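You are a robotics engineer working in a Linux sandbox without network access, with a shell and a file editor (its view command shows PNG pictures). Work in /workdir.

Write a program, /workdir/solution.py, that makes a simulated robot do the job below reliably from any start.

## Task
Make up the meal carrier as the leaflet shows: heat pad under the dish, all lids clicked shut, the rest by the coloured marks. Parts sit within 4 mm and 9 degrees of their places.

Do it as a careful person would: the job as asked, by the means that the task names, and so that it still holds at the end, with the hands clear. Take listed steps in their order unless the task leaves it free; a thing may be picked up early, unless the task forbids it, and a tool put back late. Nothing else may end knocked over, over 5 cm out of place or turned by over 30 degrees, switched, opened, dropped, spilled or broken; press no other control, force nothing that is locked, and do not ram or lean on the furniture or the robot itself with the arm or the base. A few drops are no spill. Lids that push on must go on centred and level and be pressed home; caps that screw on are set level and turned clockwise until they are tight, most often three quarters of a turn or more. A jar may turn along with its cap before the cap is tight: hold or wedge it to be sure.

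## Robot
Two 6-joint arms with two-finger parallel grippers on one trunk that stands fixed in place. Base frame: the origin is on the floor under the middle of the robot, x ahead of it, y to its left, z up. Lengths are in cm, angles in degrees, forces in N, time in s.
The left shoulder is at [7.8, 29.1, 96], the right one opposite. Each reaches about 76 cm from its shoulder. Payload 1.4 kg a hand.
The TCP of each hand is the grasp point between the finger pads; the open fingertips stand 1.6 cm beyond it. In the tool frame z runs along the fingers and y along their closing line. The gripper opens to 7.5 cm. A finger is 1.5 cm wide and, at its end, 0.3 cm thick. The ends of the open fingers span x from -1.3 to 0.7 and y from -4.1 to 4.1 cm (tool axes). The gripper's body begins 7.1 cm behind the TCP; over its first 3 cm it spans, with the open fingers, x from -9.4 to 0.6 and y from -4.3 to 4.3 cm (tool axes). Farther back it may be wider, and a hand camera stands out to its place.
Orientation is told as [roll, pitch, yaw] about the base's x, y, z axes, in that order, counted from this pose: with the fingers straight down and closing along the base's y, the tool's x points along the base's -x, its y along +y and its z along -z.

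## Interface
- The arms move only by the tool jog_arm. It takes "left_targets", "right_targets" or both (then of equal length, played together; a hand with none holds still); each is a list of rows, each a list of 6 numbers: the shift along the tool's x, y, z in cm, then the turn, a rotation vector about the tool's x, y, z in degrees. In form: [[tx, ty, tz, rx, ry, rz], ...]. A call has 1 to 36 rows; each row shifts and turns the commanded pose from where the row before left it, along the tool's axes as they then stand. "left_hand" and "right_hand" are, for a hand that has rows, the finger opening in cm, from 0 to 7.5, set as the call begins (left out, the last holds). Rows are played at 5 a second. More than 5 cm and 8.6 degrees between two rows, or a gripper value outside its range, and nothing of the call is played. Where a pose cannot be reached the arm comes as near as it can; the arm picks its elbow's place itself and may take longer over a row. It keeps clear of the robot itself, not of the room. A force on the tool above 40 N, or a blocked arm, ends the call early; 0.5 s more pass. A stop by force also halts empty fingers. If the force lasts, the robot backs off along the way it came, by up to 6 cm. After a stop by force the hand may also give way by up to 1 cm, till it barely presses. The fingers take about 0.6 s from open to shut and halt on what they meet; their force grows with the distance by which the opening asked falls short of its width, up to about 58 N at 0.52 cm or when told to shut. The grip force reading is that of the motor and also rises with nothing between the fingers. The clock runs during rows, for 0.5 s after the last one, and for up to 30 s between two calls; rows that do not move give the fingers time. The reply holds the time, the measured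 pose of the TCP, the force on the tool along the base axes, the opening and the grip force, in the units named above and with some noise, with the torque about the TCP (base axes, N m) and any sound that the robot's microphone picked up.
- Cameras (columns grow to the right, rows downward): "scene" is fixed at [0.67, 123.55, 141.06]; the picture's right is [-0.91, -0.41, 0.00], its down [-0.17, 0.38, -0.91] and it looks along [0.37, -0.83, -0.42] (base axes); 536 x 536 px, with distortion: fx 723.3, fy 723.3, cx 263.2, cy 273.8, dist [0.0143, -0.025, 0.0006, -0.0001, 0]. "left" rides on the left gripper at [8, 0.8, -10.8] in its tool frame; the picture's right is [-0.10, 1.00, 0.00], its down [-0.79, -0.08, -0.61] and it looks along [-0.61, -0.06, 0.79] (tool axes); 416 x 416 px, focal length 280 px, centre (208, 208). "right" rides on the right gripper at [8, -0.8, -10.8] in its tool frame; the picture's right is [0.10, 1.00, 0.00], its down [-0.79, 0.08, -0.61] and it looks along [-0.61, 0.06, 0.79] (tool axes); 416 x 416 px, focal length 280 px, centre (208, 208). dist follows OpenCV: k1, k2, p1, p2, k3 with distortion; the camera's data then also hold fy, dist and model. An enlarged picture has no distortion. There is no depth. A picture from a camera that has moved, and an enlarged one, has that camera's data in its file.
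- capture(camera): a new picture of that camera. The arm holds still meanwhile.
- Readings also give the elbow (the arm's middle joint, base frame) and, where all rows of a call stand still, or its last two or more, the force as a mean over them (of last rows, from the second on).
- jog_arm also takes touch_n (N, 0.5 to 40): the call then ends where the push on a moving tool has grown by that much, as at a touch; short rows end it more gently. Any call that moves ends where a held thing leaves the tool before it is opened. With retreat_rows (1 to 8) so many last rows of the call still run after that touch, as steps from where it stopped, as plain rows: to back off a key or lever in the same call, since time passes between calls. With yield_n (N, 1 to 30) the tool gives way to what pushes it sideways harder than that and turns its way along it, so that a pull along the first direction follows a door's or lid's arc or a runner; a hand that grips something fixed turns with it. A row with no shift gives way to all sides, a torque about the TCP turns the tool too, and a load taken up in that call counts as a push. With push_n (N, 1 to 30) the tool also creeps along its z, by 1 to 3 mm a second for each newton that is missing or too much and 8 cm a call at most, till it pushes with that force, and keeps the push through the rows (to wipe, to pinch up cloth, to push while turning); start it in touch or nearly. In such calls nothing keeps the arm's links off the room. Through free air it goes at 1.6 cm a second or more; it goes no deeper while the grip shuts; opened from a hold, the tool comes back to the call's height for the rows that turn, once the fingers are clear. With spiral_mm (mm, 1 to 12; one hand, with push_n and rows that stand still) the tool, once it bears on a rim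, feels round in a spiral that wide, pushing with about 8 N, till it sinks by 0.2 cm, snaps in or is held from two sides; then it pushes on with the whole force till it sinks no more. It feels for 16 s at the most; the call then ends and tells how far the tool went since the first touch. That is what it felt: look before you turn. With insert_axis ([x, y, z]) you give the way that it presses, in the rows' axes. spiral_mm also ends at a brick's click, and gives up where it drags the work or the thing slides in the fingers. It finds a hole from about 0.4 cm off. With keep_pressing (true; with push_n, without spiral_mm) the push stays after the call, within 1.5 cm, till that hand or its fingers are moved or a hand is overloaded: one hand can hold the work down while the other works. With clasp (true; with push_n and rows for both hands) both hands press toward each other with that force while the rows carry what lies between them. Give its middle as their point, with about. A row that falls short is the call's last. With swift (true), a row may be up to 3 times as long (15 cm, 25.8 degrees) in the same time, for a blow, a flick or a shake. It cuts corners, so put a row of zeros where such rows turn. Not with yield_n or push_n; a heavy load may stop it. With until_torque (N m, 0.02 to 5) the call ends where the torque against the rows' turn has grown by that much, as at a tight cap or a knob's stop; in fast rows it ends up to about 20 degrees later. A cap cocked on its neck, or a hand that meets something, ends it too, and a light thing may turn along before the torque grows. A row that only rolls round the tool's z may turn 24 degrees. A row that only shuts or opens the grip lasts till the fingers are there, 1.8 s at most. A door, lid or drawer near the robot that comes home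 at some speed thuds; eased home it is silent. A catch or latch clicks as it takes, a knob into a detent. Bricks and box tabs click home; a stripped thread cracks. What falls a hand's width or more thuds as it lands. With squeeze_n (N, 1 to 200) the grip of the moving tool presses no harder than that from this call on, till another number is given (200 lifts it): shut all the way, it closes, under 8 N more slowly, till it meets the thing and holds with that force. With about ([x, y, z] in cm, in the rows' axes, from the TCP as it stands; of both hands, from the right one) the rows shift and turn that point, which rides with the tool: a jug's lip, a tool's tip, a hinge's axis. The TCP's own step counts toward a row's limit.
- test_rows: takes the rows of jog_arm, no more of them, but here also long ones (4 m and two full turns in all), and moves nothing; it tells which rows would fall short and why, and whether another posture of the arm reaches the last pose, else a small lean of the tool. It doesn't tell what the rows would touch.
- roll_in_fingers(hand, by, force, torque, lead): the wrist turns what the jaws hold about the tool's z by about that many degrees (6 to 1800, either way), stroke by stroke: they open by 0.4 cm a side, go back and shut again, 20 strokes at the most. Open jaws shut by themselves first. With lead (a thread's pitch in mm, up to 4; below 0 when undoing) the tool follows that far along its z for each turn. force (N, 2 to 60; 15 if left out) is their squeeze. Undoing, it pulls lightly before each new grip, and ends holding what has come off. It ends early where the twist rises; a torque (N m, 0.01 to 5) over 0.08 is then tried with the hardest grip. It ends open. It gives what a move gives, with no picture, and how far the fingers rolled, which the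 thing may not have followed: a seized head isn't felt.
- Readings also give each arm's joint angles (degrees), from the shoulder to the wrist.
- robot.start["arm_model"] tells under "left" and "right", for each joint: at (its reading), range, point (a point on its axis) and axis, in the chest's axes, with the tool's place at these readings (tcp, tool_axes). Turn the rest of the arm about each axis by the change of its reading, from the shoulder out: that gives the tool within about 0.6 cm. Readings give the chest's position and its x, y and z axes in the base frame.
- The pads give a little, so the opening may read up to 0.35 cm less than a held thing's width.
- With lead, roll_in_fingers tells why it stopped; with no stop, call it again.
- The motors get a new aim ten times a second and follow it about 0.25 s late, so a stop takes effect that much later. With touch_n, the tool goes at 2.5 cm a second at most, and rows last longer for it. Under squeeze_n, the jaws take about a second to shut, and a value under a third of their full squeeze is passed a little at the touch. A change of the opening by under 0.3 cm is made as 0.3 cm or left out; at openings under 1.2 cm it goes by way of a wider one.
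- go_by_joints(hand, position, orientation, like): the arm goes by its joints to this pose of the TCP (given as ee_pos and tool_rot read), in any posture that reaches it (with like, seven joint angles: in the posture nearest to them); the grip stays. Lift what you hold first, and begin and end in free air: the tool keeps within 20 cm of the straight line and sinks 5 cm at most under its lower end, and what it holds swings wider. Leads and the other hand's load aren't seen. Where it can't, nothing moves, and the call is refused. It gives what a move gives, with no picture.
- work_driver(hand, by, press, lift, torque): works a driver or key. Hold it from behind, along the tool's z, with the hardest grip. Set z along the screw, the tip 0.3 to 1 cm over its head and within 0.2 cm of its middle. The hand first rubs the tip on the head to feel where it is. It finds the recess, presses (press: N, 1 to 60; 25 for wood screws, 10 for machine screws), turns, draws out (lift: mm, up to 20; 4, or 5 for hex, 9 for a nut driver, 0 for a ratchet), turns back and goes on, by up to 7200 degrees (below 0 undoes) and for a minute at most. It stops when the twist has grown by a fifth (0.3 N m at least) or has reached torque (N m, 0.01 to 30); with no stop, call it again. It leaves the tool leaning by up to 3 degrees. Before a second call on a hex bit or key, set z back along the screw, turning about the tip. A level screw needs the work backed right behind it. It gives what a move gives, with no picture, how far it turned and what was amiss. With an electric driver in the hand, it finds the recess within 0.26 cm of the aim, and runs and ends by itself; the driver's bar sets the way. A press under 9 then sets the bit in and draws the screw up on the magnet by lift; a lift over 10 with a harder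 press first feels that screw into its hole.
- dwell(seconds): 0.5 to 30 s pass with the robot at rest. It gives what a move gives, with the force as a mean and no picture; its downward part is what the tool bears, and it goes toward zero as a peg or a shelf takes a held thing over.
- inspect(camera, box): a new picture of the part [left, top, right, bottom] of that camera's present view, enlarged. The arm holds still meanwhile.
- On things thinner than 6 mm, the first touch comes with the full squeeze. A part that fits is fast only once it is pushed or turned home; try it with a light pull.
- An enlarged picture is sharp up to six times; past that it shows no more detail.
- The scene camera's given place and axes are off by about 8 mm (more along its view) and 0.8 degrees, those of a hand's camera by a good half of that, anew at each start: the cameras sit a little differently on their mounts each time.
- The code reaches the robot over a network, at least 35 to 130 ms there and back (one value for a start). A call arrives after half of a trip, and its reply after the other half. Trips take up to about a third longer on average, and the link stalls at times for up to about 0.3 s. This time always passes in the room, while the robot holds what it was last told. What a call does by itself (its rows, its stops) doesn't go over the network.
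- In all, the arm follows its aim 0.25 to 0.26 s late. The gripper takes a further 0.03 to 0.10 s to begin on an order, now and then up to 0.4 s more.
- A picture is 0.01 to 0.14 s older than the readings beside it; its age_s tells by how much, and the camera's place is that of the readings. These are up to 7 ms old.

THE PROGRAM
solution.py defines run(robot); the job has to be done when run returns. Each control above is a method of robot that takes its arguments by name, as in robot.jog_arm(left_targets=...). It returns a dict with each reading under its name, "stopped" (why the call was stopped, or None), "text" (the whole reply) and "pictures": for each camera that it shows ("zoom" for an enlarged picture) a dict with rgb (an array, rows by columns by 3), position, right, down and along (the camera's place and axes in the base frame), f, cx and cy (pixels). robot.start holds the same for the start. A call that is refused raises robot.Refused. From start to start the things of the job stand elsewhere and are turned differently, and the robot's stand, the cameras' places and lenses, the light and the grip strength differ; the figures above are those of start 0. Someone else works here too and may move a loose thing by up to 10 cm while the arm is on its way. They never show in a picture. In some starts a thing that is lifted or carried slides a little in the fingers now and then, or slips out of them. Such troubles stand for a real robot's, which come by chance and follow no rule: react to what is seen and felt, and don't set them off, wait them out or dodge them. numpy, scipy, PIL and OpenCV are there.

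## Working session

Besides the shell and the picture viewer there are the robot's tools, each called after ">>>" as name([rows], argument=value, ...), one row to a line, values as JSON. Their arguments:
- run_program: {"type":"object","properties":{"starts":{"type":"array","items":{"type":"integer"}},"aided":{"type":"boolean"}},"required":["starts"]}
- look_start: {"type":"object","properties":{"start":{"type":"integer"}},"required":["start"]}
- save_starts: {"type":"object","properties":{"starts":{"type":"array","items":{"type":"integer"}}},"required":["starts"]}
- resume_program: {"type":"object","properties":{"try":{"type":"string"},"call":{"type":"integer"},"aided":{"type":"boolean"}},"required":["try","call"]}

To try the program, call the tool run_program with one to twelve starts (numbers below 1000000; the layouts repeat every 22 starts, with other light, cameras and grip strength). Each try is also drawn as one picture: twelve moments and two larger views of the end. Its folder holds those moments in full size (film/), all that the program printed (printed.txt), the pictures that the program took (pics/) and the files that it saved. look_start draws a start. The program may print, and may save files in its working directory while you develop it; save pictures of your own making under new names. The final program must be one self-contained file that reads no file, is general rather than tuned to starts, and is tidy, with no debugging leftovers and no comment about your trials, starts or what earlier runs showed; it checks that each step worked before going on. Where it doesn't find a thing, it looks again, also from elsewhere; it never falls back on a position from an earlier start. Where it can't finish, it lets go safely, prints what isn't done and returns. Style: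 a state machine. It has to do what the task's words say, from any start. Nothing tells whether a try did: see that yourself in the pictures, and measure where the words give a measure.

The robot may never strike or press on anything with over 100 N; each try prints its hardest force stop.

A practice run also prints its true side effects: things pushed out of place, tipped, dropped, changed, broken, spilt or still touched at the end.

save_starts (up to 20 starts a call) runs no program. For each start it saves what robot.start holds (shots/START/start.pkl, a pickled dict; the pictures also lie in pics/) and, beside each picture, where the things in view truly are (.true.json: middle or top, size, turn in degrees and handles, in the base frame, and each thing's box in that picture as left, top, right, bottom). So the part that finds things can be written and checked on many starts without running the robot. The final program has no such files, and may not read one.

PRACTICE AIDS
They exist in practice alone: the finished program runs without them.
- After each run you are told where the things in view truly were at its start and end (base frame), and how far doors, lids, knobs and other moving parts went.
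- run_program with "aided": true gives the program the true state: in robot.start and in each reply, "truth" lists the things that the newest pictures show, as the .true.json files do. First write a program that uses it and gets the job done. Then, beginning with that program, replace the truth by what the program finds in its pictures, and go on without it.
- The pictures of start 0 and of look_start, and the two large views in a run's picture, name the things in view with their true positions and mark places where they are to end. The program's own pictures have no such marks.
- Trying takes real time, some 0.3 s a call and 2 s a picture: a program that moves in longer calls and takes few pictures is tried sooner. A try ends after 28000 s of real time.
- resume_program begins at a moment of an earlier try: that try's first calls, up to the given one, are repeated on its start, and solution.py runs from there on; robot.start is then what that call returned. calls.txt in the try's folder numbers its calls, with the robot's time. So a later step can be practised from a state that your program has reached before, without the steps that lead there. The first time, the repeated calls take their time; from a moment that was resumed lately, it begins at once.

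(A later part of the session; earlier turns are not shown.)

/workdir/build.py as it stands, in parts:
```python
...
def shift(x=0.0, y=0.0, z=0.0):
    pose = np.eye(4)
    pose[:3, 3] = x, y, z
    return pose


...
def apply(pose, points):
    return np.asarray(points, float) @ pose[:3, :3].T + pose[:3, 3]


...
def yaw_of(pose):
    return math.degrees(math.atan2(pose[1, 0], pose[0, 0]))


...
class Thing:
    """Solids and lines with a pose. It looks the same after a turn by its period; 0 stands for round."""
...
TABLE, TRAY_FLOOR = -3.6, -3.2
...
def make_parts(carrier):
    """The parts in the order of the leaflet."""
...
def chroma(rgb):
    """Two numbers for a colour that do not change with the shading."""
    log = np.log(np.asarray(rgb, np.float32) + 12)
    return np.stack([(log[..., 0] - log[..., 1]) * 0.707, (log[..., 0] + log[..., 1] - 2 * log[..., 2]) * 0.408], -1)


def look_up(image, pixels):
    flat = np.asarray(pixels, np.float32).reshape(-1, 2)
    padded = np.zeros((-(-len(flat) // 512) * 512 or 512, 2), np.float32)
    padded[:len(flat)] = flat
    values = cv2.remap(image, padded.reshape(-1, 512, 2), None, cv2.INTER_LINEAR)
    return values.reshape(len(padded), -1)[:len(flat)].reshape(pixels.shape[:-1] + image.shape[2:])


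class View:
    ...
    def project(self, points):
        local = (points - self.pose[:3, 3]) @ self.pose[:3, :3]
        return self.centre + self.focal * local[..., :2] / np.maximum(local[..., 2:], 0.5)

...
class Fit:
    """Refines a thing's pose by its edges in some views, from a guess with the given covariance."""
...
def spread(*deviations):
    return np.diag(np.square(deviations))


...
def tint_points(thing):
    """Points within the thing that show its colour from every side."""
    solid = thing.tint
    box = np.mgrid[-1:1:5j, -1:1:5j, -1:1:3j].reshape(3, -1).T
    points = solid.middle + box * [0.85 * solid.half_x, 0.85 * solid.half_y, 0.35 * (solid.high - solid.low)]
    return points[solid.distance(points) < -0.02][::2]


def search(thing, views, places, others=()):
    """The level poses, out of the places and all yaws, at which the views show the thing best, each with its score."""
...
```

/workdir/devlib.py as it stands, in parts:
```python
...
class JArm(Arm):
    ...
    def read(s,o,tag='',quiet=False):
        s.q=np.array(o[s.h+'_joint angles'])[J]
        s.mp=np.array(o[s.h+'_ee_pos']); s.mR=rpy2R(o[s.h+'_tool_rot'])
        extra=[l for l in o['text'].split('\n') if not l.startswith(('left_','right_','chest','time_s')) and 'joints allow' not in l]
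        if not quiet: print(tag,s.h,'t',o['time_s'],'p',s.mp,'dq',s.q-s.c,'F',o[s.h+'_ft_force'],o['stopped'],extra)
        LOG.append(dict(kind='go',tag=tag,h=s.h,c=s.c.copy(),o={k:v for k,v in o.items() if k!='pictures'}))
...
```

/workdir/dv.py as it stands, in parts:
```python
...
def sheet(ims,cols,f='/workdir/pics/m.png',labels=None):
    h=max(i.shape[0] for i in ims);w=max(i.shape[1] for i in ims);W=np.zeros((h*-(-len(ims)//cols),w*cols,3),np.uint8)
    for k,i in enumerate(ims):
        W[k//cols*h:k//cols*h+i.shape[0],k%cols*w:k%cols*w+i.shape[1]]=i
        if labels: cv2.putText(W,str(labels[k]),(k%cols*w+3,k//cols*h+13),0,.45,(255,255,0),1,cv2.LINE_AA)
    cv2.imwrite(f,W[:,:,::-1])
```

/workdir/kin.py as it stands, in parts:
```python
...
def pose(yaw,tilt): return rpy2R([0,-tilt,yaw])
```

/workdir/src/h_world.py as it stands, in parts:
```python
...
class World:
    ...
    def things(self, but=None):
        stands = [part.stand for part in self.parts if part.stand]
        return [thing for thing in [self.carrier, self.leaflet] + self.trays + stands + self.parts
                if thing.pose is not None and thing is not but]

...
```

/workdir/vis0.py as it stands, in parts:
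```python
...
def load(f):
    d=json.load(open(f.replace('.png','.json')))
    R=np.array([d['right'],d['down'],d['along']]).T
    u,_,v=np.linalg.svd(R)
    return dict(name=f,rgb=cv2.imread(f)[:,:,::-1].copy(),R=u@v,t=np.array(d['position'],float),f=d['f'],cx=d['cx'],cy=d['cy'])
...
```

```bash
cd /workdir; cat src/e_joints.py src/f_arm.py
```

```text
class Joints:
    """Drives one arm by its joint angles and makes up for their friction.

    A joint at rest stays put while its command is within a band, `sag` +- `friction` from its reading.
    """
    BACKLASH = np.array([0.13, 0, 0, 0, 0, 0])

    def __init__(self, robot, hand):
        self.robot, self.hand = robot, hand
        self.kin = Kinematics(robot.start["arm_model"][hand], np.array(robot.start["chest position"]))
        self.sag = np.array([0, 0.05, -0.7, 0.35, 0, 0])
        self.friction = np.array([0.35, 1.75, 1.0, 1.15, 1.15, 0.9])
        self.sag_doubt = np.full(6, 0.3)
        self.breakaway = {1: np.full(6, 0.2), -1: np.full(6, 0.2)}
        self.command = self.q = self.kin.backward(read_pose(robot.start, hand))
        self.synchronous = True
        self.heard = ""
        self.take(robot.start)

    def take(self, reply):
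        """Keeps the readings of a reply; the TCP's place refines the rounded joint angles."""
        q = self.kin.angles(reply[self.hand + "_joint angles"])
        weight = np.array([100, 100, 100, 25, 25, 25])
        a = slopes(self.kin.forward, q) * weight[:, None]
        miss = difference(read_pose(reply, self.hand), self.kin.forward(q)) * weight
        self.note(q + np.linalg.solve(a.T @ a + np.eye(6) * 1000, a.T @ miss))
        self.width = reply[self.hand + "_grip_width"]
        self.force = np.array(reply.get(self.hand + "_mean force", reply[self.hand + "_ft_force"]))

    def note(self, motors):
        self.motors = motors
        self.q = np.clip(self.q, motors - self.BACKLASH, motors + self.BACKLASH)

    def relaxed(self, q, command):
        """The command in the middle of each joint's band; a joint with backlash keeps its command."""
        return np.where(self.BACKLASH > 0, command, q + self.sag)

    def play(self, commands, grip=None, **options):
        """Plays the commanded joint angles, one a row, or more rows where the step is too long."""
        rows, pose, last = [], self.kin.forward(self.command), self.command
        for command in commands:
            step = difference(self.kin.forward(command), pose)
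            count = int(max(np.linalg.norm(step[:3]) / 4.5, np.linalg.norm(step[3:]) / 7.8)) + 1
            for q in np.linspace(last, command, count + 1)[1:]:
                goal = self.kin.forward(q)
                rows.append((difference(inverse(pose) @ goal, np.eye(4)).round(5).tolist(), q))
                pose = goal
            last = command
        if grip is not None:
            options[self.hand + "_hand"] = float(np.clip(grip, 0, OPEN))
        for first in range(0, len(rows), 36):
            batch = rows[first:first + 36]
            reply = self.robot.jog_arm(**{self.hand + "_targets": [row for row, _ in batch]}, **options)
            self.command = batch[-1][1]
            self.take(reply)
            self.heard += reply["text"]
            if reply["stopped"] or "push_n" in options:
                self.command, self.synchronous = self.motors, False
                break
        return reply

    def stay(self, rows, **options):
        return self.play([self.command] * rows, **options)

    def synchronise(self):
        """In free air, after a call that has changed the robot's commanded pose: makes that known again."""
        command = self.motors + self.sag
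        pose = self.kin.forward(command)
        angles = Rotation.from_matrix((pose @ FINGERS_DOWN)[:3, :3]).as_euler("xyz", degrees=True)
        self.take(self.robot.go_by_joints(hand=self.hand, position=pose[:3, 3].tolist(), orientation=angles.tolist(),
                                          like=self.kin.reading(command)))
        self.command, self.synchronous = command, True

    def follow(self, path, free=True, **options):
        """Moves the links through the joint angles of the path; each motor leads by its friction."""
        commands, way, run, anchor = [], np.zeros(6), np.zeros(6), self.q
        lead = self.command - self.q
        for q in path:
            step = np.where(np.abs(q - anchor) > 0.06, q - anchor, 0)
            turned = (step != 0) & (np.sign(step) != way)
            way = np.where(turned, np.sign(step), way)
            run = np.where(turned, 0, run) + np.abs(step)
            lead = np.where(turned, self.sag + way * (self.friction + self.BACKLASH), lead)
            if not commands:
                commands.append(anchor + lead)
            commands.append(q + lead)
            anchor = anchor + step
        last = commands[-1]
        rest = [self.relaxed(path[-1], last)] if free else []
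        reply = self.play(commands + [last] * 2 + rest, **options)
        if free and not reply["stopped"]:
            self.learn(last - self.motors, way * (run > 0.75))
        return reply

    def learn(self, lag, way):
        """Corrects the bands of the joints that were sliding at the end of a move."""
        miss = np.clip(lag - self.sag - way * self.friction, -0.6 - 2 * self.sag_doubt, 0.6 + 2 * self.sag_doubt)
        variance = self.sag_doubt ** 2 + 0.01
        gain = np.abs(way) * variance / (variance + 0.08)
        self.sag = self.sag + gain * miss
        self.friction = np.clip(self.friction + 0.3 * way * (1 - gain) * miss, 0.15, 3)
        self.sag_doubt = np.sqrt(variance * (1 - gain))

    def tap(self, step):
        """Makes a very small step: the command leaves the band for a moment only."""
        way = np.sign(step) * (np.abs(step) > 0.06)
        start, middle = self.q, self.relaxed(self.q + step * np.abs(way), self.command)
        breakaway = np.where(way > 0, self.breakaway[1], self.breakaway[-1])
        pulse = self.relaxed(start, self.command) + way * (self.friction + breakaway + np.abs(step) / 0.8)
        self.play([pulse, pulse, middle, middle])
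        went = (self.q - start) * way
        short = np.where(went < 0.03, np.maximum(np.abs(step), 0.3), np.abs(step) - went)
        for sign, values in self.breakaway.items():
            values += 0.7 * np.clip(short, -0.5, 0.5) * (way == sign)


class Arm(Joints):
    """An arm that knows where its hand truly is.

    A Kalman filter, fed by the carrier's edges in the hand camera's pictures, holds what
    the readings miss: offsets, gains and sag of the joints, the place of the arm's base
    in the world, the camera's turn on its mount, and a rest that is valid near the last picture.
    """
    BASE, MOUNT, LOCAL = slice(15, 21), slice(21, 27), slice(27, 33)
    DOUBT = np.array([2.5] * 6 + [0.15] * 6 + [0.5] * 3 + [3, 3, 3, 0.1, 0.1, 5]
                     + [0.06, 0.06, 0.06, 0.4, 0.4, 0.4] + [0.05, 0.05, 0.05, 0.1, 0.1, 0.1])

    def __init__(self, robot, hand):
        super().__init__(robot, hand)
        self.given_mount = inverse(read_pose(robot.start, hand)) @ camera_pose(robot.start["pictures"][hand])
        self.mount = self.given_mount
        self.side = 1 if hand == "left" else -1
        self.base = np.eye(4)
        self.errors = np.zeros(len(self.DOUBT))
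        self.covariance = np.diag(self.DOUBT ** 2)
        self.seen_at = self.q
        self.balance = np.ones(3)

    def kept(self, q):
        return math.exp(-np.linalg.norm(q - self.seen_at) / 20)

    def tool_at(self, q, errors=None):
        """The true pose of the TCP in the world at these joint angles."""
        errors = self.errors if errors is None else errors
        upper, fore, hand = np.sin(np.radians(np.cumsum(q[1:4]) - [0, self.kin.straight, 0]))
        bent = q + errors[:6] + errors[6:12] * (q - [0, 45, 60, 55, 0, 0]) / 50
        bent[1:4] += errors[12:15] * [upper + fore - 1.7, fore - 1, hand - 0.35]
        pose = nudged(np.eye(4), errors[self.BASE]) @ self.base @ self.kin.forward(bent)
        return nudged(pose, errors[self.LOCAL] * self.kept(q))

    def view_at(self, errors):
        """The pose of the TCP as the camera on its measured mount would have it."""
        return self.tool_at(self.q, errors) @ nudged(np.eye(4), errors[self.MOUNT])

    @property
    def tool(self):
        return self.tool_at(self.q)

    @property
    def grip_frame(self):
        return self.view_at(self.errors)

    def solve(self, goal, rounds=4):
        nominal = inverse(self.base) @ goal
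        for _ in range(rounds):
            q = self.kin.backward(nominal)
            nominal = self.kin.forward(q) @ inverse(self.tool_at(q)) @ goal
        return self.kin.backward(nominal)

    def nearest(self, goal):
        """The joint angles for the goal, which is drawn toward the shoulder if it is too far."""
        inward = (self.base @ self.kin.shoulder)[:2, 3] - goal[:2, 3]
        for step in np.linspace(0, 0.4, 60):
            q = self.solve(shift(*(step * inward)) @ goal, 2)
            if q[2] - self.kin.straight > 9:
                break
        return np.clip(self.solve(shift(*(step * inward)) @ goal), self.kin.low + 3, self.kin.high - 3)

    def path(self, start, goal, speed):
        """Joint angles along a straight line that starts and ends gently, at about `speed` cm a row."""
        (first, from_yaw), (last, to_yaw) = (split_yaw(pose) for pose in (start, goal))
        step = difference(last, first)
        length = max(np.linalg.norm(step[:3]), np.linalg.norm(step[3:]) / 2, abs(to_yaw - from_yaw) / 2)
        shares = np.linspace(0, 1, int(1.2 * length / speed) + 3)[1:]
        path = []
        for share in shares - 0.08 * np.sin(2 * np.pi * shares):
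            pose = nudged(first, share * step)
            path.append(self.nearest(nudged(pose, [0, 0, 0, 0, 0, from_yaw + share * (to_yaw - from_yaw)])))
        return path

    def move(self, goal, speed=3.0, **options):
        return self.follow(self.path(self.tool, goal, speed), **options)

    def photograph(self):
        self.picture = self.robot.capture(camera=self.hand)["pictures"][self.hand]
        self.note(self.kin.backward(camera_pose(self.picture) @ inverse(self.given_mount)))
        kept = np.ones(len(self.errors))
        kept[self.LOCAL] = 0.9 * self.kept(self.q)
        self.errors *= kept
        self.covariance = self.covariance * np.outer(kept, kept) + np.diag((1 - kept ** 2) * self.DOUBT ** 2)
        self.seen_at = self.q
        return self.view(self.picture)

    def enlarge(self, points):
        """An enlarged view of the points, which the last picture has shown."""
        pixels = self.view(self.picture).project(points)
        size = len(self.picture["rgb"])
        side = np.clip(np.ptp(pixels, axis=0).max() + 24, size / 4, size - 2)
        corner = np.clip((pixels.min(axis=0) + pixels.max(axis=0) - side) / 2, 0, size - side - 1)
        box = np.r_[corner.astype(int), corner.astype(int) + int(side)]
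        picture = self.robot.inspect(camera=self.hand, box=box.tolist())["pictures"]["zoom"]
        return self.view(picture)

    def view(self, picture):
        frame = self.grip_frame
        view = View(picture, frame @ self.mount @ inverse(camera_pose(self.picture)) @ camera_pose(picture), self.balance)
        for piece in finger_pieces(self.width):
            view.cover(apply(frame, piece), round(view.focal / 40))
        return view

    def register(self, view, carrier, others, reaches=(5, 3, 2, 2)):
        """Corrects the arm's model and the view's pose by the carrier's edges, if they fit."""
        frame = self.grip_frame
        lever = -np.eye(6)
        lever[:3, 3:] = np.radians(np.cross(frame[:3, 3], np.eye(3)))
        effect = lever @ slopes(self.view_at, self.errors)
        expected = effect @ self.covariance @ effect.T
        fit = Fit(carrier, np.eye(4), expected, [view], others, reaches)
        if fit.hits >= 40 and fit.quality > 0.55:
            gain = self.covariance @ effect.T @ np.linalg.inv(expected)
            start, goal = self.errors, inverse(fit.pose) @ frame
            for _ in range(3):
                miss = lever @ difference(goal, self.grip_frame) + effect @ (self.errors - start)
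                self.errors = start + gain @ miss
            self.covariance = self.covariance - gain @ (expected - fit.covariance) @ gain.T
            view.pose = self.grip_frame @ self.mount
        return fit

    def find_fingers(self, pictures):
        """Measures where the camera sits on the hand; in the mean of the pictures only the fingers stay sharp."""
        mean = dict(pictures[0], rgb=np.mean([picture["rgb"] for picture in pictures], axis=0))
        view = View(mean, self.mount, np.ones(3))
        fit = Fit(make_fingers(), np.eye(4), spread(0.5, 0.5, 0.5, 0.4, 0.4, 0.4), [view],
                  reaches=(26, 18, 12, 8, 5, 3, 2, 2))
        if fit.quality > 0.6:
            self.mount = inverse(fit.pose) @ self.mount
        return fit.quality > 0.6


def hand_pose(position, yaw, tilt, lean=0.0):
    """With tilt the fingers point forward; lean turns their closing line out of the level."""
    return shift(*position) @ turn("z", yaw) @ turn("y", -tilt) @ turn("x", lean) @ FINGERS_DOWN


def split_yaw(pose):
    """A hand's pose turned back to yaw zero, and its yaw."""
    yaw = math.degrees(math.atan2(-pose[0, 1], pose[1, 1]))
    return nudged(pose, [0, 0, 0, 0, 0, -yaw]), yaw
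```

```bash
cd /workdir; cat src/g_plan.py src/h_world.py; cat solution.py dev.py mk.py
```

```text
# ---------------------------------------------------------------- planning

@lru_cache(maxsize=None)
def hand_cloud(opening):
    """Balls (x, y, z, radius) that cover the hand, in the tool frame."""
    balls = []
    for z in np.r_[1.6:-2:-0.45, -2.5:-7:-0.8]:
        back, front, thick = (np.interp(-z, -FINGER_CUTS[:, 0], FINGER_CUTS[:, k]) for k in (1, 2, 3))
        for x in np.linspace(back, front, int((front - back) / 0.8) + 2):
            balls += [(x, side * (opening / 2 + y), z, 0.05 * max(-z, 0)) for side in (1, -1) for y in (0, thick)]
    rail = max(4.3, opening / 2 + 2.6)
    for x in np.linspace(-9.9, 0.9, 9):
        balls += [(x, y, -6.8, 0.6) for y in np.linspace(-rail, rail, 9)] + [(x, y, -9, 0.6) for y in (-rail, rail)]
    balls += [(-4.4, 0, z, 4.2) for z in range(-12, -24, -3)]
    balls += [(x, 0, -12.9, 2.2) for x in (1, 3, 5, 7)] + [(9.2, y, -12.4, 2.1) for y in (-0.9, 0.9)]
    return np.array(balls)


def thing_cloud(thing, pose):
    """Balls that cover a thing which has the given pose."""
    rims = [np.linspace(solid.corners[:52:3], solid.corners[-52::3], int(solid.high - solid.low) + 2)
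            for solid in thing.solids if not isinstance(solid, Loaf)] or [thing.solids[0].corners[::5]]
    points = apply(pose, np.vstack([rim.reshape(-1, 3) for rim in rims]))
    return np.c_[points, np.zeros(len(points))]


def gaps(balls, pose, things):
    """How far the balls, carried by the pose, are from the table and from each solid near them."""
    points, radii = apply(pose, balls[:, :3]), balls[:, 3]
    result = [np.min(points[:, 2] - radii) - TABLE]
    for thing in things:
        near = np.linalg.norm(points - thing.pose[:3, 3], axis=1) - radii < thing.bound + 2
        if near.any():
            local = apply(inverse(thing.pose), points[near])
            result += [np.min(solid.distance(local) - radii[near]) for solid in thing.solids]
    return np.array(result)


def route(arm, goal, things, load=None):
    """The lowest clear way of the hand and its load to the goal: up, across and down."""
    start, balls = arm.tool, hand_cloud(round(arm.width + 0.4, 1))
    balls = balls if load is None else np.vstack([balls, load])
    for level in np.arange(min(start[2, 3], goal[2, 3]), 24, 1.5):
        first, last = (shift(z=max(level - pose[2, 3], 0)) @ pose for pose in (start, goal))
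        across = arm.path(first, last, 3.0)
        probes = [arm.nearest(first)] + [q for a, b in zip([arm.nearest(first)] + across, across) for q in ((a + b) / 2, b)]
        if all(gaps(balls, arm.tool_at(q), things).min() > 1.3 for q in probes):
            break
    up = arm.path(start, first, 2.0) if first[2, 3] > start[2, 3] + 0.1 else []
    down = arm.path(last, goal, 2.0) if last[2, 3] > goal[2, 3] + 0.1 else []
    return up + across + down


TIP = shift(0.3, 0, 1.6)


class Grip:
    """The TCP's pose on a part, with the cost of its oddities."""

    def __init__(self, hold, yaw, tilt, twist=0, slide=0):
        self.hold, self.twist = hold, twist
        height = hold.height + 0.36 * abs(math.sin(math.radians(tilt)))
        place = apply(turn("z", yaw), (slide, 0, height)) + (*hold.at, 0)
        self.pose = hand_pose(place, yaw - twist, tilt) @ inverse(TIP)
        self.settled = hand_pose(place, yaw, tilt) @ inverse(TIP)
        self.opening = min(hold.width / math.cos(math.radians(twist)) + 0.04 * abs(twist) + 1.7, OPEN - 0.1)
        self.cost = ((tilt - 20) / 45) ** 2 + abs(twist) / 12 + abs(slide) / 8


def grips(part):
    for hold in part.holds:
        for yaw in hold.yaws or (0,):
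            for tilt in range(0, 46, 5):
                yield Grip(hold, yaw, tilt)
                if hold.slide and tilt >= 30:
                    yield from (Grip(hold, yaw, tilt, twist, hold.slide) for twist in range(-25, 26, 5))


def turns(part):
    """The turns after which the part looks the same."""
    return [turn("z", yaw) for yaw in range(0, 360, part.period or 10)]


def pose_cost(arm, tool, opening, things, rise):
    """How awkward a pose of the hand is: near the end of its reach, twisted, or close to things."""
    q = arm.solve(tool, 1)
    margin = min(arm.kin.margin(q), arm.kin.margin(arm.solve(shift(z=rise) @ tool, 1)))
    if margin < 2:
        return math.inf
    crowding = np.exp(-np.maximum(gaps(hand_cloud(round(opening, 1)), tool, things), -2) / 0.3).sum()
    return 1.5 * math.exp(-margin / 7) + (q[4] / 60) ** 2 + (q[5] / 200) ** 2 + 2 * crowding


def best_turn(arm, part, pose, grip_pose, opening, things, rise):
    """Of the part's like poses, the one that suits the hand best, with its cost."""
    things = [thing for thing in things if np.linalg.norm(thing.pose[:2, 3] - pose[:2, 3]) < thing.bound + 22]
    outward = pose[:2, 3] - (arm.base @ arm.kin.shoulder)[:2, 3]
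    options = [(math.inf, pose)]
    for like in turns(part):
        tool = pose @ like @ grip_pose
        if (tool[1, 1] * outward[0] - tool[0, 1] * outward[1]) / np.linalg.norm(outward) > -0.5:
            options.append((pose_cost(arm, tool, opening, things, rise), pose @ like))
    return min(options, key=lambda option: option[0])


class Transfer:
    """The best way for one arm to take a part from one pose to another."""

    def __init__(self, arm, part, source, target, things, depth):
        self.arm, self.target, self.cost = arm, target, math.inf
        standing = copy.copy(part)
        standing.pose = source
        for grip in grips(part):
            take, _ = best_turn(arm, part, source, grip.pose, grip.opening, things + [standing], 5)
            if grip.cost + take < self.cost:
                put, _ = best_turn(arm, part, target, grip.settled, grip.hold.width + 0.8, things, depth + 2)
                if grip.cost + take + put < self.cost:
                    self.cost, self.grip = grip.cost + take + put, grip


# ---------------------------------------------------------------- what is where

class Unfinished(Exception):
    """The job can't go on."""


class World:
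    """The arms, the things on the table, and the looking that keeps their poses up to date."""

    def __init__(self, robot):
        self.arms = [Arm(robot, "left"), Arm(robot, "right")]
        self.carrier = make_carrier()
        self.parts = make_parts(self.carrier)
        self.trays = [make_tray(), make_tray()]
        self.leaflet = make_leaflet()

    def things(self, but=None):
        stands = [part.stand for part in self.parts if part.stand]
        return [thing for thing in [self.carrier, self.leaflet] + self.trays + stands + self.parts
                if thing.pose is not None and thing is not but]

    def find_carrier(self, arm, view):
        """Sets the arm's place in the world from a view of the whole carrier; says whether there was one."""
        chest = apply(arm.base, arm.kin.shoulder[:3, 3])
        guess = search_carrier(view, chest[2] - np.arange(6, 27, 2))
        fit = Fit(self.carrier, guess, spread(2, 2, 2, 4, 4, 4), [view], reaches=(12, 9, 6, 4, 3, 2))
        if fit.hits < 250 or fit.quality < 0.6:
            return False
        arm.base = inverse(upright(fit.pose, fit.pose[2, 3])) @ arm.base
        return arm.register(arm.view(arm.picture), self.carrier, [], (16, 12, 9, 6, 4, 3, 2, 2)).quality > 0.6

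    def calibrate(self, arm):
        """Measures the camera's mount, the arm's place and errors, and the camera's colour cast."""
        side = arm.side
        pictures = [arm.robot.start["pictures"][arm.hand]]
        for y, yaw, tilt in ((28, 0, 10), (12, -20, 15), (0, -30, 15), (-10, -35, 15), (20, -10, 25), (5, -20, 5)):
            arm.move(hand_pose((35, side * y, 100), side * yaw, tilt))
            arm.photograph()
            pictures.append(arm.picture)
            if len(pictures) > 2 and arm.find_fingers(pictures) and self.find_carrier(arm, arm.view(arm.picture)):
                break
        else:
            raise Unfinished("the carrier was not found")
        top = np.mgrid[-12:13, -17:18, 0:1].reshape(3, -1).T
        top = top[self.carrier.distance(top - (0, 0, 0.7)) < -0.69]
        greys = []
        for x, y, z, yaw, tilt, lean in ((-4, 10, 13, -15, 15, 0), (3, 6, 11, -25, 32, 0), (-3, -4, 11, -35, 20, 8),
                                         (-7, 5, 11, -80, 8, 0), (-2, 12, 13, -65, 22, -8), (-6, 2, 13, 10, 10, 0)):
            arm.move(hand_pose((x, side * y, z), side * yaw, tilt, side * lean))
            view = arm.photograph()
            if arm.register(view, self.carrier, [], (14, 9, 6, 4, 3, 2, 2, 2)).quality > 0.55:
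                pixels = view.project(top)
                greys.append(look_up(view.rgb, pixels)[look_up(view.free, pixels) > 0.9])
        if len(greys) < 3:
            raise Unfinished("the %s arm could not be calibrated" % arm.hand)
        arm.balance = np.array(GREY) / np.median(np.vstack(greys), axis=0)

    def look(self, arm, reaches=(8, 6, 4, 3, 2, 2)):
        view = arm.photograph()
        view.fit = arm.register(view, self.carrier, self.things(), reaches)
        return view

    def survey_views(self, arm):
        views = []
        for x, y, z, yaw, tilt in ((-9, 29, 16, -5, 5), (1, 29, 15, 10, 22), (3, 38, 15, 0, 25), (-3, 36, 15, -45, 15)):
            arm.move(hand_pose((x, arm.side * y, z), arm.side * yaw, tilt))
            views.append(self.look(arm))
        return views

    def park(self, arm):
        arm.follow(route(arm, hand_pose((-16, arm.side * 42, 19), 0, 10), self.things()))

import sys,pickle,time;sys.path.insert(0,'/workdir')
from build import *
np.set_printoptions(precision=2,suppress=True,linewidth=200)
def run(robot):
    t0=time.time();W=World(robot);V={}
    for A in W.arms:
        W.calibrate(A);print(A.hand,A.errors,A.balance,A.sag,A.friction,time.time()-t0)
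        V[A.hand]=W.survey_views(A);print([(v.fit.hits,v.fit.count) for v in V[A.hand]]);W.park(A)
    for A in W.arms: A.robot=None
    pickle.dump((W,V),open('sv.pkl','wb'));print(time.time()-t0)
import sys,pickle,time,json,glob,os
sys.path.insert(0,'/workdir')
from build import *
import build
np.set_printoptions(precision=2,suppress=True,linewidth=200)
_s=open('/workdir/dv.py').read();exec(_s[_s.index('def loadpic'):])
import glob
def text(): return '\n\n\n'.join(open(f).read().strip('\n') for f in sorted(glob.glob('/workdir/src/*.py')))+'\n'
if __name__=='__main__': open('/workdir/build.py','w').write(text())
```

```bash
cd /workdir; cat dv.py | sed -n '/def loadpic/,$p'; cat s1.py p1.py tab.py; ls runs | tail -8; ls runs/012_start0; head -c 1500 runs/012_start0/calls.txt; cat runs/012_start0/printed.txt
```

```text
def loadpic(f):
    d=json.load(open(f.replace('.png','.json')));d['rgb']=cv2.imread(f)[:,:,::-1].copy();return d
def campose(p):
    C=np.eye(4);u,_,v=np.linalg.svd(np.c_[p['right'],p['down'],p['along']]);C[:3,:3]=u@v;C[:3,3]=p['position'];return C
def overlay(view,items,s=2,others=(),crop=None,reach=2):
    im=cv2.resize((view.rgb*(.75+.25*view.free[...,None])).clip(0,255).astype(np.uint8),None,fx=s,fy=s,interpolation=cv2.INTER_CUBIC);A=[]
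    for th,pose in items:
        e=Edges(th,pose,view,[o for o in others if o is not th])
        if not len(e.points): continue
        px,n=e.pixels(pose,view);d,ok=e.measure(pose,view,reach);A.append(px)
        for p,nn,dd,o in zip(px,n,d,ok):
            cv2.circle(im,tuple((((p+.5)*s-.5)*16).round().astype(int).tolist()),16 if s<4 else 22,(0,255,0) if o and abs(dd)<.8 else (255,255,0) if o else (255,0,0),-1,cv2.LINE_AA,4)
    if crop and A:
        A=np.vstack(A);c=(A.min(0)+A.max(0))/2*s;h=max(np.ptp(A,axis=0).max()*s*.65,20)
        im=cv2.resize(cv2.getRectSubPix(im,(int(2*h),int(2*h)),tuple(map(float,c))),(crop,crop),interpolation=cv2.INTER_AREA)
    elif crop: im=cv2.resize(im,(crop,crop))
    return im
def sheet(ims,cols,f='/workdir/pics/m.png',labels=None):
    h=max(i.shape[0] for i in ims);w=max(i.shape[1] for i in ims);W=np.zeros((h*-(-len(ims)//cols),w*cols,3),np.uint8)
    for k,i in enumerate(ims):
        W[k//cols*h:k//cols*h+i.shape[0],k%cols*w:k%cols*w+i.shape[1]]=i
        if labels: cv2.putText(W,str(labels[k]),(k%cols*w+3,k//cols*h+13),0,.45,(255,255,0),1,cv2.LINE_AA)
    cv2.imwrite(f,W[:,:,::-1])
exec(open('/workdir/meas.py').read())
VL=views_of('010_start4',('tray',),'left');VR=views_of('011_start2',('tray',))
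C=make_carrier();parts=make_parts(C)
for V,ids,b,y in((VL,(41,42,48),(.97,1,1.03),33),(VR,(10,11,22),(.84,.85,.88),-33)):
    V=[v for v in V if v.i in ids]
    for v in V: v.rgb*=np.float32(b);v.chroma=chroma(cv2.GaussianBlur(v.rgb,(0,0),.8))
    places=np.mgrid[-18:18:.3,y-15:y+15:.3,-3.2:-3.1].reshape(3,-1).T
    t0=time.time();r=search(make_tray(),V,np.mgrid[-4:5:.3,y-4:y+4:.3,-3.6:-3.5].reshape(3,-1).T);print('tray',round(time.time()-t0,1),[(round(s,2),p[:2,3].round(1).tolist(),round(yaw_of(p))) for s,p in r[:3]])
    for p in parts[:9]+parts[11:]:
        t0=time.time();r=search(p,V,places);print(p.name,round(time.time()-t0,1),[(round(float(s),2),q[:2,3].round(1).tolist(),round(yaw_of(q))) for s,q in r[:4]])
exec(open('/workdir/dv.py').read());use('a','b','c','d','e','f','g')
class R: pass
POS={'heat pad':(11.6,27.9),'dish':(-9.1,27.9),'dish lid':(2.2,28),'roll':(9.8,40.3),'fork':(-5.7,42.7),'spoon':(-5.7,37.5),'custard pot':(-2.3,-24.7),'soup pot':(-2.3,-33),'pea pot':(-2.2,-41.3),'cup':(6.1,-41.3),'cup lid':(6.1,-33),'butter':(5.2,-24),'jam':(12,-23.9),'salt':(9.15,-28.1),'pepper':(13.4,-31.1),'peg':(13.5,-36.4),'straw':(13.5,-41.9)}
for cx,cy in ((51.8,5.4),(48.2,16))[int(sys.argv[1]):][:1]:
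    r=R();r.start=pickle.load(open('shots/3/start.pkl','rb'));arms=[Arm(r,'left'),Arm(r,'right')]
    for a in arms: a.base=inverse(shift(cx,cy,79.6)@turn('z',-1))
    C=make_carrier();parts=make_parts(C);fx=[C,make_leaflet()];ly=[-24.7,-33,-41.3]
    for y in(33,-33): t=make_tray();t.pose=shift(.6,y,TABLE);fx.append(t)
    for p in parts:
        p.pose=shift(*(POS[p.name] if p.name in POS else (-10.6,ly.pop(0))),-3.0 if p.name=='peg' else -3.2)
        if p.stand: p.stand.pose=p.pose;fx.append(p.stand)
    def show(T,p,src,th):
        if T.cost==math.inf: return 'none'
        g=T.grip;c1,a=best_turn(T.arm,p,src,g.pose,g.opening,th,5);c2,b=best_turn(T.arm,p,T.target,g.settled,g.hold.width+.8,th,p.depth+2)
        return f"{T.arm.hand} {T.cost:.2f}({c1:.2f},{c2:.2f}) tilt {180-lean_of(g.pose):.0f} tw {g.twist} yaw {split_yaw(a@g.pose)[1]:.0f}>{split_yaw(b@g.settled)[1]:.0f} at {g.hold.at}"
    for p in parts:
        t0=time.time();th=fx+[o for o in parts if o is not p];seat=p.host.pose@p.seat
        D=min((Transfer(a,p,p.pose,seat,th,p.depth) for a in arms),key=lambda t:t.cost);out=show(D,p,p.pose,th)
        if D.cost>3.5 and not p.period and p.name!='straw':
            sp=shift(-3.8,-8.2,0);out+=' || '+show(Transfer(arms[1],p,p.pose,sp,th,0),p,p.pose,th)+' | '+show(Transfer(arms[0],p,sp,seat,th,p.depth),p,sp,th)
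        print(p.name,round(time.time()-t0,1),out,flush=True);p.pose=seat
import json,glob,pickle,numpy as np
def truth(s):
    T={}
    for c in ['scene','left','right']:
        for t in json.load(open(f'shots/{s}/pics/000_{c}.true.json'))['things']: T[t['name']]=t
    return T
if __name__=='__main__':
  names=list(truth(0))
  for n in names:
    print(n)
    for s in range(20):
        T=truth(s); t=T.get(n)
        if t is None: print('   ',s,None); continue
        c=T['meal carrier']; a=np.radians(c['yaw']+90); R=np.array([[np.cos(a),-np.sin(a)],[np.sin(a),np.cos(a)]])
        print('   ',s,t['centre'],t['size'],t['yaw'],np.round(R.T@(np.array(t['centre'][:2])-c['centre'][:2]),1)) if (n in('meal carrier','heat pad','dinner dish','soup pot') or s<6) else None
  print(set(n for s in range(20) for n in truth(s)))
  for s in range(20):
    st=pickle.load(open(f'shots/{s}/start.pkl','rb'))
    print(s,st['left_ee_pos'],st['left_tool_rot'],st['right_ee_pos'],st['right_tool_rot'],st['chest position'],st['pictures']['scene']['position'],st['pictures']['left']['f'],st['pictures']['right']['f'],st['pictures']['scene']['rgb'].shape, st['pictures']['left']['rgb'].shape, [k for k in st['pictures']['left']])
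010_start4
011_start2
012_start0
012_start1
012_start10
012_start13
012_start5
012_start8
calls.txt
film
film.png
pics
printed.txt
solution.py
sv.pkl
1 2.8 s jog_arm
2 2.8 s capture
3 5.8 s jog_arm
4 5.8 s capture
5 9.6 s jog_arm
6 9.6 s capture
7 12.1 s jog_arm
8 12.1 s capture
9 14.7 s jog_arm
10 14.8 s capture
11 18.5 s jog_arm
12 18.5 s capture
13 21.0 s jog_arm
14 21.0 s capture
15 26.1 s jog_arm
16 26.2 s capture
17 30.1 s jog_arm
18 30.1 s capture
19 32.5 s jog_arm
20 32.5 s capture
21 34.9 s jog_arm
22 34.9 s capture
23 38.3 s jog_arm
24 38.4 s capture
25 41.8 s jog_arm
26 44.9 s jog_arm
27 45.0 s capture
28 47.9 s jog_arm
29 48.0 s capture
30 51.7 s jog_arm
31 51.7 s capture
32 54.2 s jog_arm
33 54.2 s capture
34 57.0 s jog_arm
35 57.1 s capture
36 60.7 s jog_arm
37 60.8 s capture
38 63.2 s jog_arm
39 63.2 s capture
40 68.2 s jog_arm
41 68.2 s capture
42 72.1 s jog_arm
43 72.1 s capture
44 74.5 s jog_arm
45 74.6 s capture
46 76.9 s jog_arm
47 77.0 s capture
48 80.6 s jog_arm
49 80.6 s capture
50 84.0 s jog_arm
left [ 0.15  0.08  0.42 -1.63  1.79  1.33  0.02  0.04 -0.03 -0.04  0.06  0.02  0.17 -0.    0.5  -1.57 -0.5  -0.43  0.11 -0.13  0.65 -0.03  0.   -0.03  0.02 -0.05  0.04  0.01  0.03 -0.02  0.01 -0.03  0.05] [0.89 0.95 0.99] [ 0.05 -0.28  0.05 -0.31 -0.17  0.13] [0.27 1.84 1.03 1.18 1.22 0.95] 23.397320985794067
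[(303, 307), (91, 92), (0, 0), (522, 567)]
right [-0.12 -0.34  0.52 -0.4   0.79  0.78 -0.    0.07 -0.03 -0.05 -0.07  0.02  0.34 -0.01  0.35 -0.07 -0.46 -0.44 -0.07 -0.03  0.6  -0.07  0.03 -0.   -0.04  0.02 -0.09  0.03 -0.04  0.02 -0.04 -0.02 -0.04] [0.83 0.84 0.87] [ 0.1   0.02 -0.7   0.16  0.01 -0.  ] [0.32 1.93 0.84 1.41 1.12 0.87] 59.477070569992065
[(456, 465), (100, 101), (0, 0), (560, 573)]
71.96229863166809
```

View /workdir/start0/pics/000_scene.png

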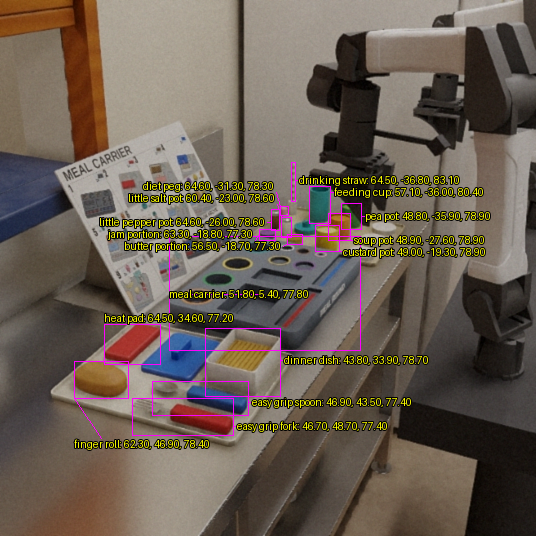

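```bash
cd /workdir; python3 mk.py; cat > r0.py <<'E'
from dev import *
W,V=pickle.load(open('runs/012_start0/sv.pkl','rb'))
sheet([v.rgb.clip(0,255).astype(np.uint8) for h in('left','right') for v in V[h]],4)
E
python3 r0.py
```

```text
(no output)
```

View /workdir/pics/m.png

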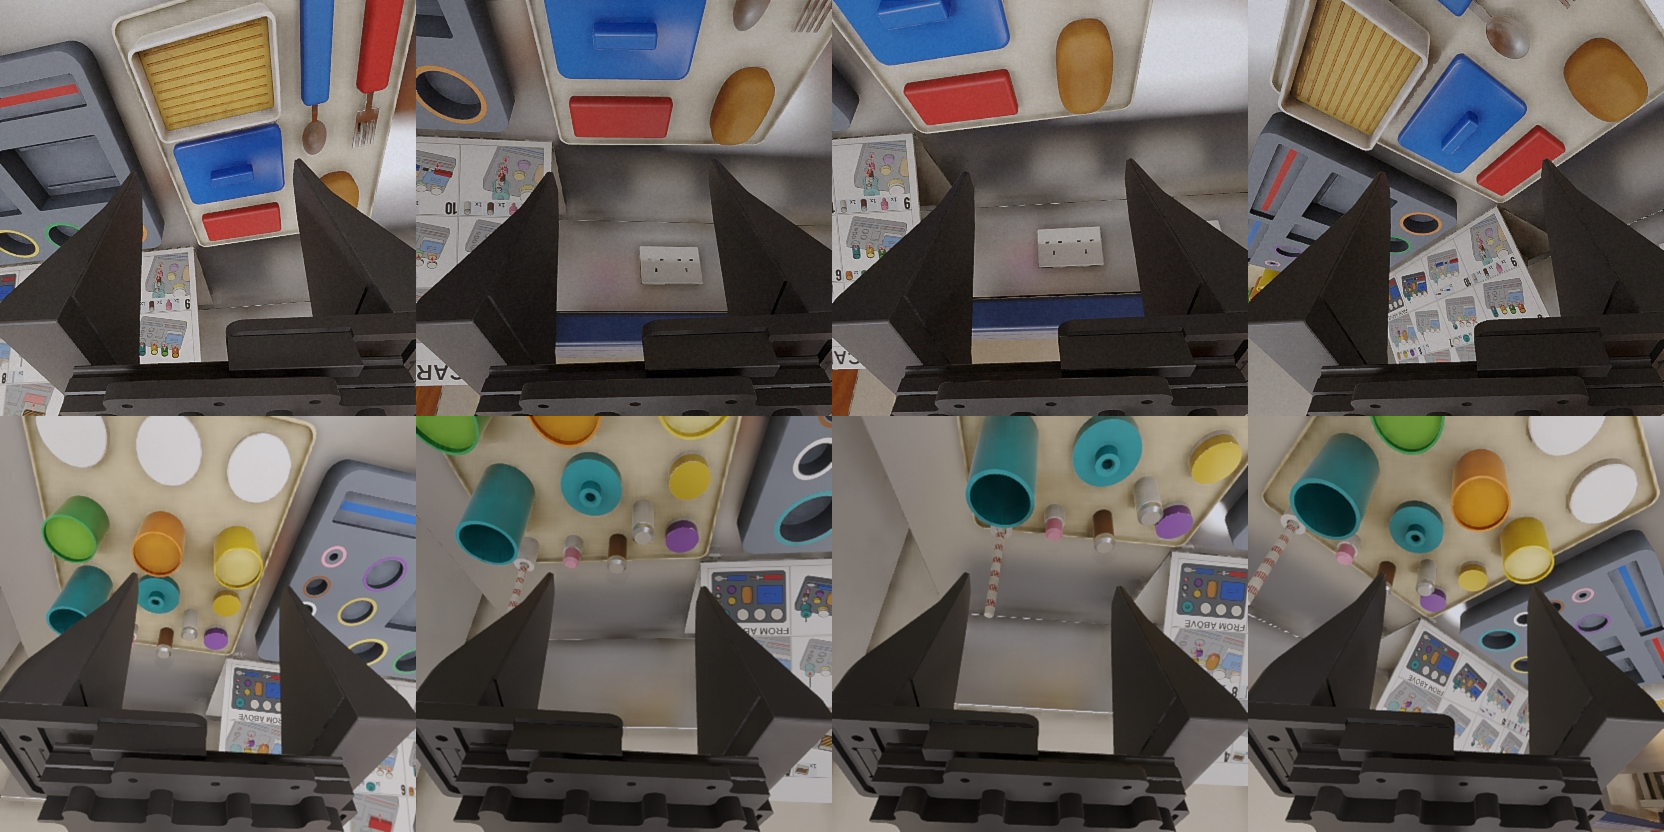

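```bash
cd /workdir; cat > r1.py <<'E'
from dev import *
POS={'heat pad':(11.6,27.9),'dish':(-9.1,27.9),'dish lid':(2.2,28),'roll':(9.8,40.3),'fork':(-5.7,42.7),'spoon':(-5.7,37.5),'custard pot':(-2.3,-24.7),'soup pot':(-2.3,-33),'pea pot':(-2.2,-41.3),'cup':(6.1,-41.3),'cup lid':(6.1,-33),'butter':(5.2,-24),'jam':(12,-23.9),'salt':(9.15,-28.1),'pepper':(13.4,-31.1),'peg':(13.5,-36.4),'straw':(13.5,-41.9)}
LEVEL=spread(.6,.6,.05,.2,.2,8)
def grid(x0,x1,y0,y1,z,step=.3): return np.mgrid[x0:x1:step,y0:y1:step,z:z+.01].reshape(3,-1).T
def agree(th,pose,views,others):
    fits=[Fit(th,pose,spread(.2,.2,.1,.3,.3,2),[v],others,(4,2)) for v in views]
    return sum(f.hits for f in fits),sum(f.count for f in fits)
for s in sys.argv[1:]:
    W,V=pickle.load(open(f'runs/012_start{s}/sv.pkl','rb'));print('start',s)
    W.parts=make_parts(W.carrier)
    views=V['left']+V['right']
    for tray,A in zip(W.trays,W.arms):
        t0=time.time();r=search(tray,V[A.hand],grid(-8,8,A.side*33-6,A.side*33+6,TABLE,.4))
        f=Fit(tray,r[0][1],LEVEL,V[A.hand],W.things(),(6,4,3,3));tray.pose=f.pose
        print('tray',round(time.time()-t0,1),round(r[0][0],2),f.pose[:3,3],round(yaw_of(f.pose),1),agree(tray,f.pose,V[A.hand],W.things()))
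    places=np.vstack([apply(t.pose,grid(-15,15,-12,12,.4)) for t in W.trays])
    for p in sorted(W.parts,key=lambda p:-(p.tint.half_x*p.tint.half_y*(p.tint.high-p.tint.low)**.5)):
        t0=time.time();others=W.things(p);th=p
        if p.stand: th=Thing(p.name,p.solids+p.stand.solids,list(p.lines)+list(p.stand.lines))
        r=search(th,views,places+(0,0,-min(s.low for s in th.solids)),others);out=[];res=[]
        for sc,g in r[:4]:
            if sc<.5*r[0][0]: break
            vs=[v for v in views if look_up(v.free,v.project(apply(g,th.solids[0].corners))).mean()>.2]
            f=Fit(th,g,LEVEL,vs,others,(4,3));h,c=agree(th,f.pose,vs,others)
            res.append((sc*h/max(c,30),f.pose));out.append(f"{sc:.2f} {h}/{c} {f.pose[:2,3].round(1)} {yaw_of(f.pose):.0f}")
        if res: p.pose=max(res,key=lambda x:x[0])[1]
        if p.stand: p.stand.pose=p.pose
        err=np.linalg.norm(p.pose[:2,3]-POS[p.name]) if p.name in POS and res else 0
        print('!!!' if err>1 else '   ',p.name,round(time.time()-t0,1),' | '.join(out))
E
python3 r1.py 0 1
```

```text
start 0
tray 3.4 0.57 [ 1.21 34.16 -3.56] 2.3 (346, 464)
tray 3.3 0.47 [  0.38 -32.94  -3.55] -0.2 (294, 482)
!!! dish lid 2.6 0.43 569/643 [ 2.9 29.1] 3 | 0.37 569/642 [ 2.9 29.1] 3 | 0.36 572/643 [ 2.9 29.1] 3 | 0.24 574/644 [ 2.9 29.1] 2
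!!! roll 1.9 0.57 278/296 [ 9.9 41.7] 3 | 0.54 278/296 [ 9.9 41.7] 3 | 0.45 279/296 [ 9.9 41.7] 3 | 0.44 280/296 [ 9.9 41.7] 2
!!! heat pad 1.3 0.63 425/426 [12.4 29.4] 3 | 0.60 425/426 [12.4 29.4] 3 | 0.51 424/425 [12.5 29.4] 5 | 0.47 425/425 [12.6 29.4] -1
    cup 0.1 0.46 581/641 [  5.8 -41.3] 8
    dish 3.2 0.39 588/602 [-8.3 28.4] 2 | 0.35 540/590 [-8.4 28.4] 5 | 0.31 294/612 [-7.9 28.4] -2 | 0.28 354/613 [-8.1 27.9] 1
    custard pot 0.1 0.34 283/345 [ -2.4 -24.8] -2 | 0.32 275/389 [ -2.4 -33. ] -10
    pea pot 0.1 0.23 203/289 [ -2.4 -41.3] -9
    soup pot 0.1 0.47 273/389 [ -2.4 -33. ] -10
    snap lid 0.3 0.42 214/240 [-10.7 -24.7] 1 | 0.36 129/144 [-10.8 -33. ] 3 | 0.28 62/67 [-10.7 -41.4] 1
    snap lid 0.3 0.36 129/144 [-10.8 -33. ] 3 | 0.28 62/67 [-10.7 -41.4] 1
    snap lid 0.3 0.28 62/67 [-10.7 -41.4] 1 | 0.16 116/253 [13.1 38. ] -6
    cup lid 0.1 0.49 654/689 [  5.8 -33. ] -0
    spoon 1.1 0.42 65/65 [-5.3 38.2] 3 | 0.37 65/65 [-5.3 38.2] 3 | 0.32 73/73 [-5.3 38.1] 0 | 0.28 45/55 [-6.8 38.1] 3
    fork 1.6 0.37 57/57 [-5.6 43.4] 3 | 0.37 57/57 [-5.6 43.4] 3 | 0.33 57/57 [-5.6 43.4] 3 | 0.31 57/57 [-5.6 43.4] 3
    jam 0.1 0.34 327/387 [ 11.8 -24. ] 2
    butter 0.1 0.43 353/379 [  5. -24.] -3
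    pepper 0.1 0.23 250/273 [ 13.1 -31.2] -8
    salt 0.4 0.14 278/327 [  8.9 -28.2] -1 | 0.09 277/328 [  8.9 -28.2] -2 | 0.09 53/118 [-13.   23.1] -2 | 0.08 111/279 [11.4 24. ] 2
    peg 0.1 0.15 129/164 [ 13.2 -36.5] 3
    straw 0.5 0.11 76/199 [-5.1 33.6] 0 | 0.11 218/262 [ 13.3 -42. ] 4 | 0.09 189/454 [ 7.4 23.8] -11 | 0.07 164/446 [ 6.8 23.8] -6
start 1
tray 3.4 0.58 [ 0.71 32.94 -3.44] 0.0 (439, 509)
tray 3.4 0.49 [  0.41 -32.94  -3.54] -0.1 (312, 490)
    dish lid 2.2 0.42 528/646 [ 2.3 28.1] 0 | 0.39 528/646 [ 2.3 28.1] 0 | 0.38 528/646 [ 2.3 28.1] 0 | 0.38 526/646 [ 2.3 28.1] 0
    roll 2.1 0.52 278/295 [ 9.9 40.3] 0 | 0.48 279/295 [ 9.9 40.3] 0 | 0.47 278/295 [ 9.9 40.3] 0 | 0.38 259/296 [ 9.8 40.5] 7
    heat pad 1.2 0.65 427/427 [11.8 27.9] -0 | 0.59 427/427 [11.8 27.9] -0 | 0.57 427/427 [11.8 27.9] -0 | 0.54 427/427 [11.8 27.9] -0
    cup 0.1 0.48 601/634 [  5.9 -41.3] 4
    dish 3.6 0.44 577/627 [-9.  28.1] 0 | 0.43 358/631 [-8.9 27.8] -2 | 0.42 584/629 [-8.9 28.1] -1 | 0.42 519/631 [-8.9 27.8] 1
    custard pot 0.1 0.39 340/412 [ -2.4 -24.8] -3 | 0.32 337/402 [ -2.4 -33. ] -9
    pea pot 0.0 
    soup pot 0.1 0.49 334/400 [ -2.4 -33. ] -9
    snap lid 0.3 0.42 211/240 [-10.7 -24.7] -2 | 0.38 143/177 [-10.7 -33. ] 3 | 0.33 72/81 [-10.7 -41.4] -4 | 0.27 217/240 [-10.7 -24.7] 0
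    snap lid 0.3 0.38 143/177 [-10.7 -33. ] 3 | 0.33 72/81 [-10.7 -41.4] -4
    snap lid 0.3 0.33 72/81 [-10.7 -41.4] -4 | 0.16 95/258 [12.9 36.3] -2
    cup lid 0.1 0.51 640/682 [  5.8 -33. ] -2
    spoon 1.2 0.45 93/93 [-5.6 37.6] -0 | 0.40 93/93 [-5.6 37.6] -0 | 0.30 93/93 [-5.6 37.6] -0 | 0.29 92/93 [-5.6 37.6] -2
    fork 1.3 0.41 63/63 [-5.6 42.8] -0 | 0.40 63/63 [-5.6 42.8] 0 | 0.35 63/63 [-5.6 42.8] 0 | 0.35 22/62 [-5.6 42.8] -9
    jam 0.1 0.35 341/388 [ 11.8 -24. ] -2
    butter 0.1 0.40 329/353 [  5. -24.] 1
    pepper 0.1 0.26 249/274 [ 13.1 -31.2] -7 | 0.20 250/274 [ 13.1 -31.2] -5
    salt 0.5 0.12 294/329 [  8.9 -28.2] 1 | 0.08 294/330 [  8.9 -28.2] 2 | 0.08 81/289 [10.9 34.4] -1 | 0.07 61/229 [11.  36.5] 3
    peg 0.1 0.14 139/164 [ 13.3 -36.5] 9
    straw 0.5 0.12 232/262 [ 13.3 -42. ] 8 | 0.10 79/205 [-5.3 32.9] 1 | 0.08 32/108 [-13.4  31.5] -1 | 0.07 74/293 [ 0.2 22.9] 3
```

```bash
cd /workdir; cat > r2.py <<'E'
from dev import *
exec(open('r1.py').read().split('LEVEL')[0])
R={}
for s in (0,1,5,8,10,13):
    W,V=pickle.load(open(f'runs/012_start{s}/sv.pkl','rb'));W.parts=make_parts(W.carrier)
    for p in W.parts:
        if p.name not in POS or s==0 and POS[p.name][1]>0: continue
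        pose=shift(*(np.array(POS[p.name])+((-.2,0) if POS[p.name][1]<0 else 0)),-3.2);pts=apply(pose,tint_points(p));cs=[]
        for v in V['left']+V['right']:
            px=v.project(pts);ok=look_up(v.free,px)>.9;cs.append(look_up(v.rgb,px)[ok])
        m=np.median(np.vstack(cs),0);c=chroma(m);R.setdefault(p.name,[chroma(p.tint.colour)]).append(c)
for n,c in R.items(): print(f'{n:12}',' '.join(f'{np.linalg.norm(x):.2f}/{np.degrees(np.arctan2(x[1],x[0])):4.0f}' for x in c))
E
python3 r2.py
```

```text
cup          0.75/-148 0.52/-150 0.54/-151 0.57/-151 0.56/-150 0.55/-151 0.58/-151
custard pot  0.87/  84 0.79/  83 0.95/  82 0.95/  83 0.77/  84 0.93/  84 0.86/  82
pea pot      0.56/ 130 0.52/ 110 0.54/  99 0.61/ 113 0.55/ 108 0.61/ 108 0.60/ 109
soup pot     0.97/  71 0.86/  74 0.95/  76 0.98/  73 0.83/  75 0.95/  76 0.95/  75
cup lid      0.75/-148 0.62/-147 0.66/-148 0.65/-148 0.56/-147 0.60/-147 0.61/-147
straw        0.03/  64 0.08/  59 0.09/  64 0.13/  61 0.07/  63 0.11/  64 0.11/  63
jam          0.46/ -44 0.33/ -41 0.38/ -42 0.37/ -40 0.33/ -45 0.36/ -45 0.38/ -43
butter       0.80/  83 0.84/  83 0.89/  83 0.84/  81 0.74/  83 0.83/  83 0.83/  82
peg          0.24/   6 0.23/  16 0.23/  26 0.26/  23 0.19/  22 0.24/  19 0.25/  22
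pepper       0.54/  59 0.52/  63 0.58/  61 0.60/  61 0.56/  63 0.61/  61 0.57/  60
salt         0.03/  64 0.10/  66 0.12/  68 0.12/  64 0.09/  72 0.11/  69 0.12/  65
heat pad     0.91/  33 0.76/  34 0.86/  34 0.71/  34 0.81/  35 0.85/  33
dish         0.80/  78 0.56/  76 0.57/  75 0.42/  76 0.51/  77 0.50/  74
dish lid     0.82/-119 0.79/-123 0.83/-123 0.73/-124 0.78/-123 0.80/-124
roll         0.69/  69 0.65/  70 0.70/  70 0.61/  71 0.66/  71 0.69/  70
spoon        0.82/-119 0.67/-121 0.72/-121 0.60/-122 0.64/-122 0.69/-122
fork         0.91/  33 0.85/  34 0.93/  34 0.85/  35 0.88/  35 0.90/  34
```

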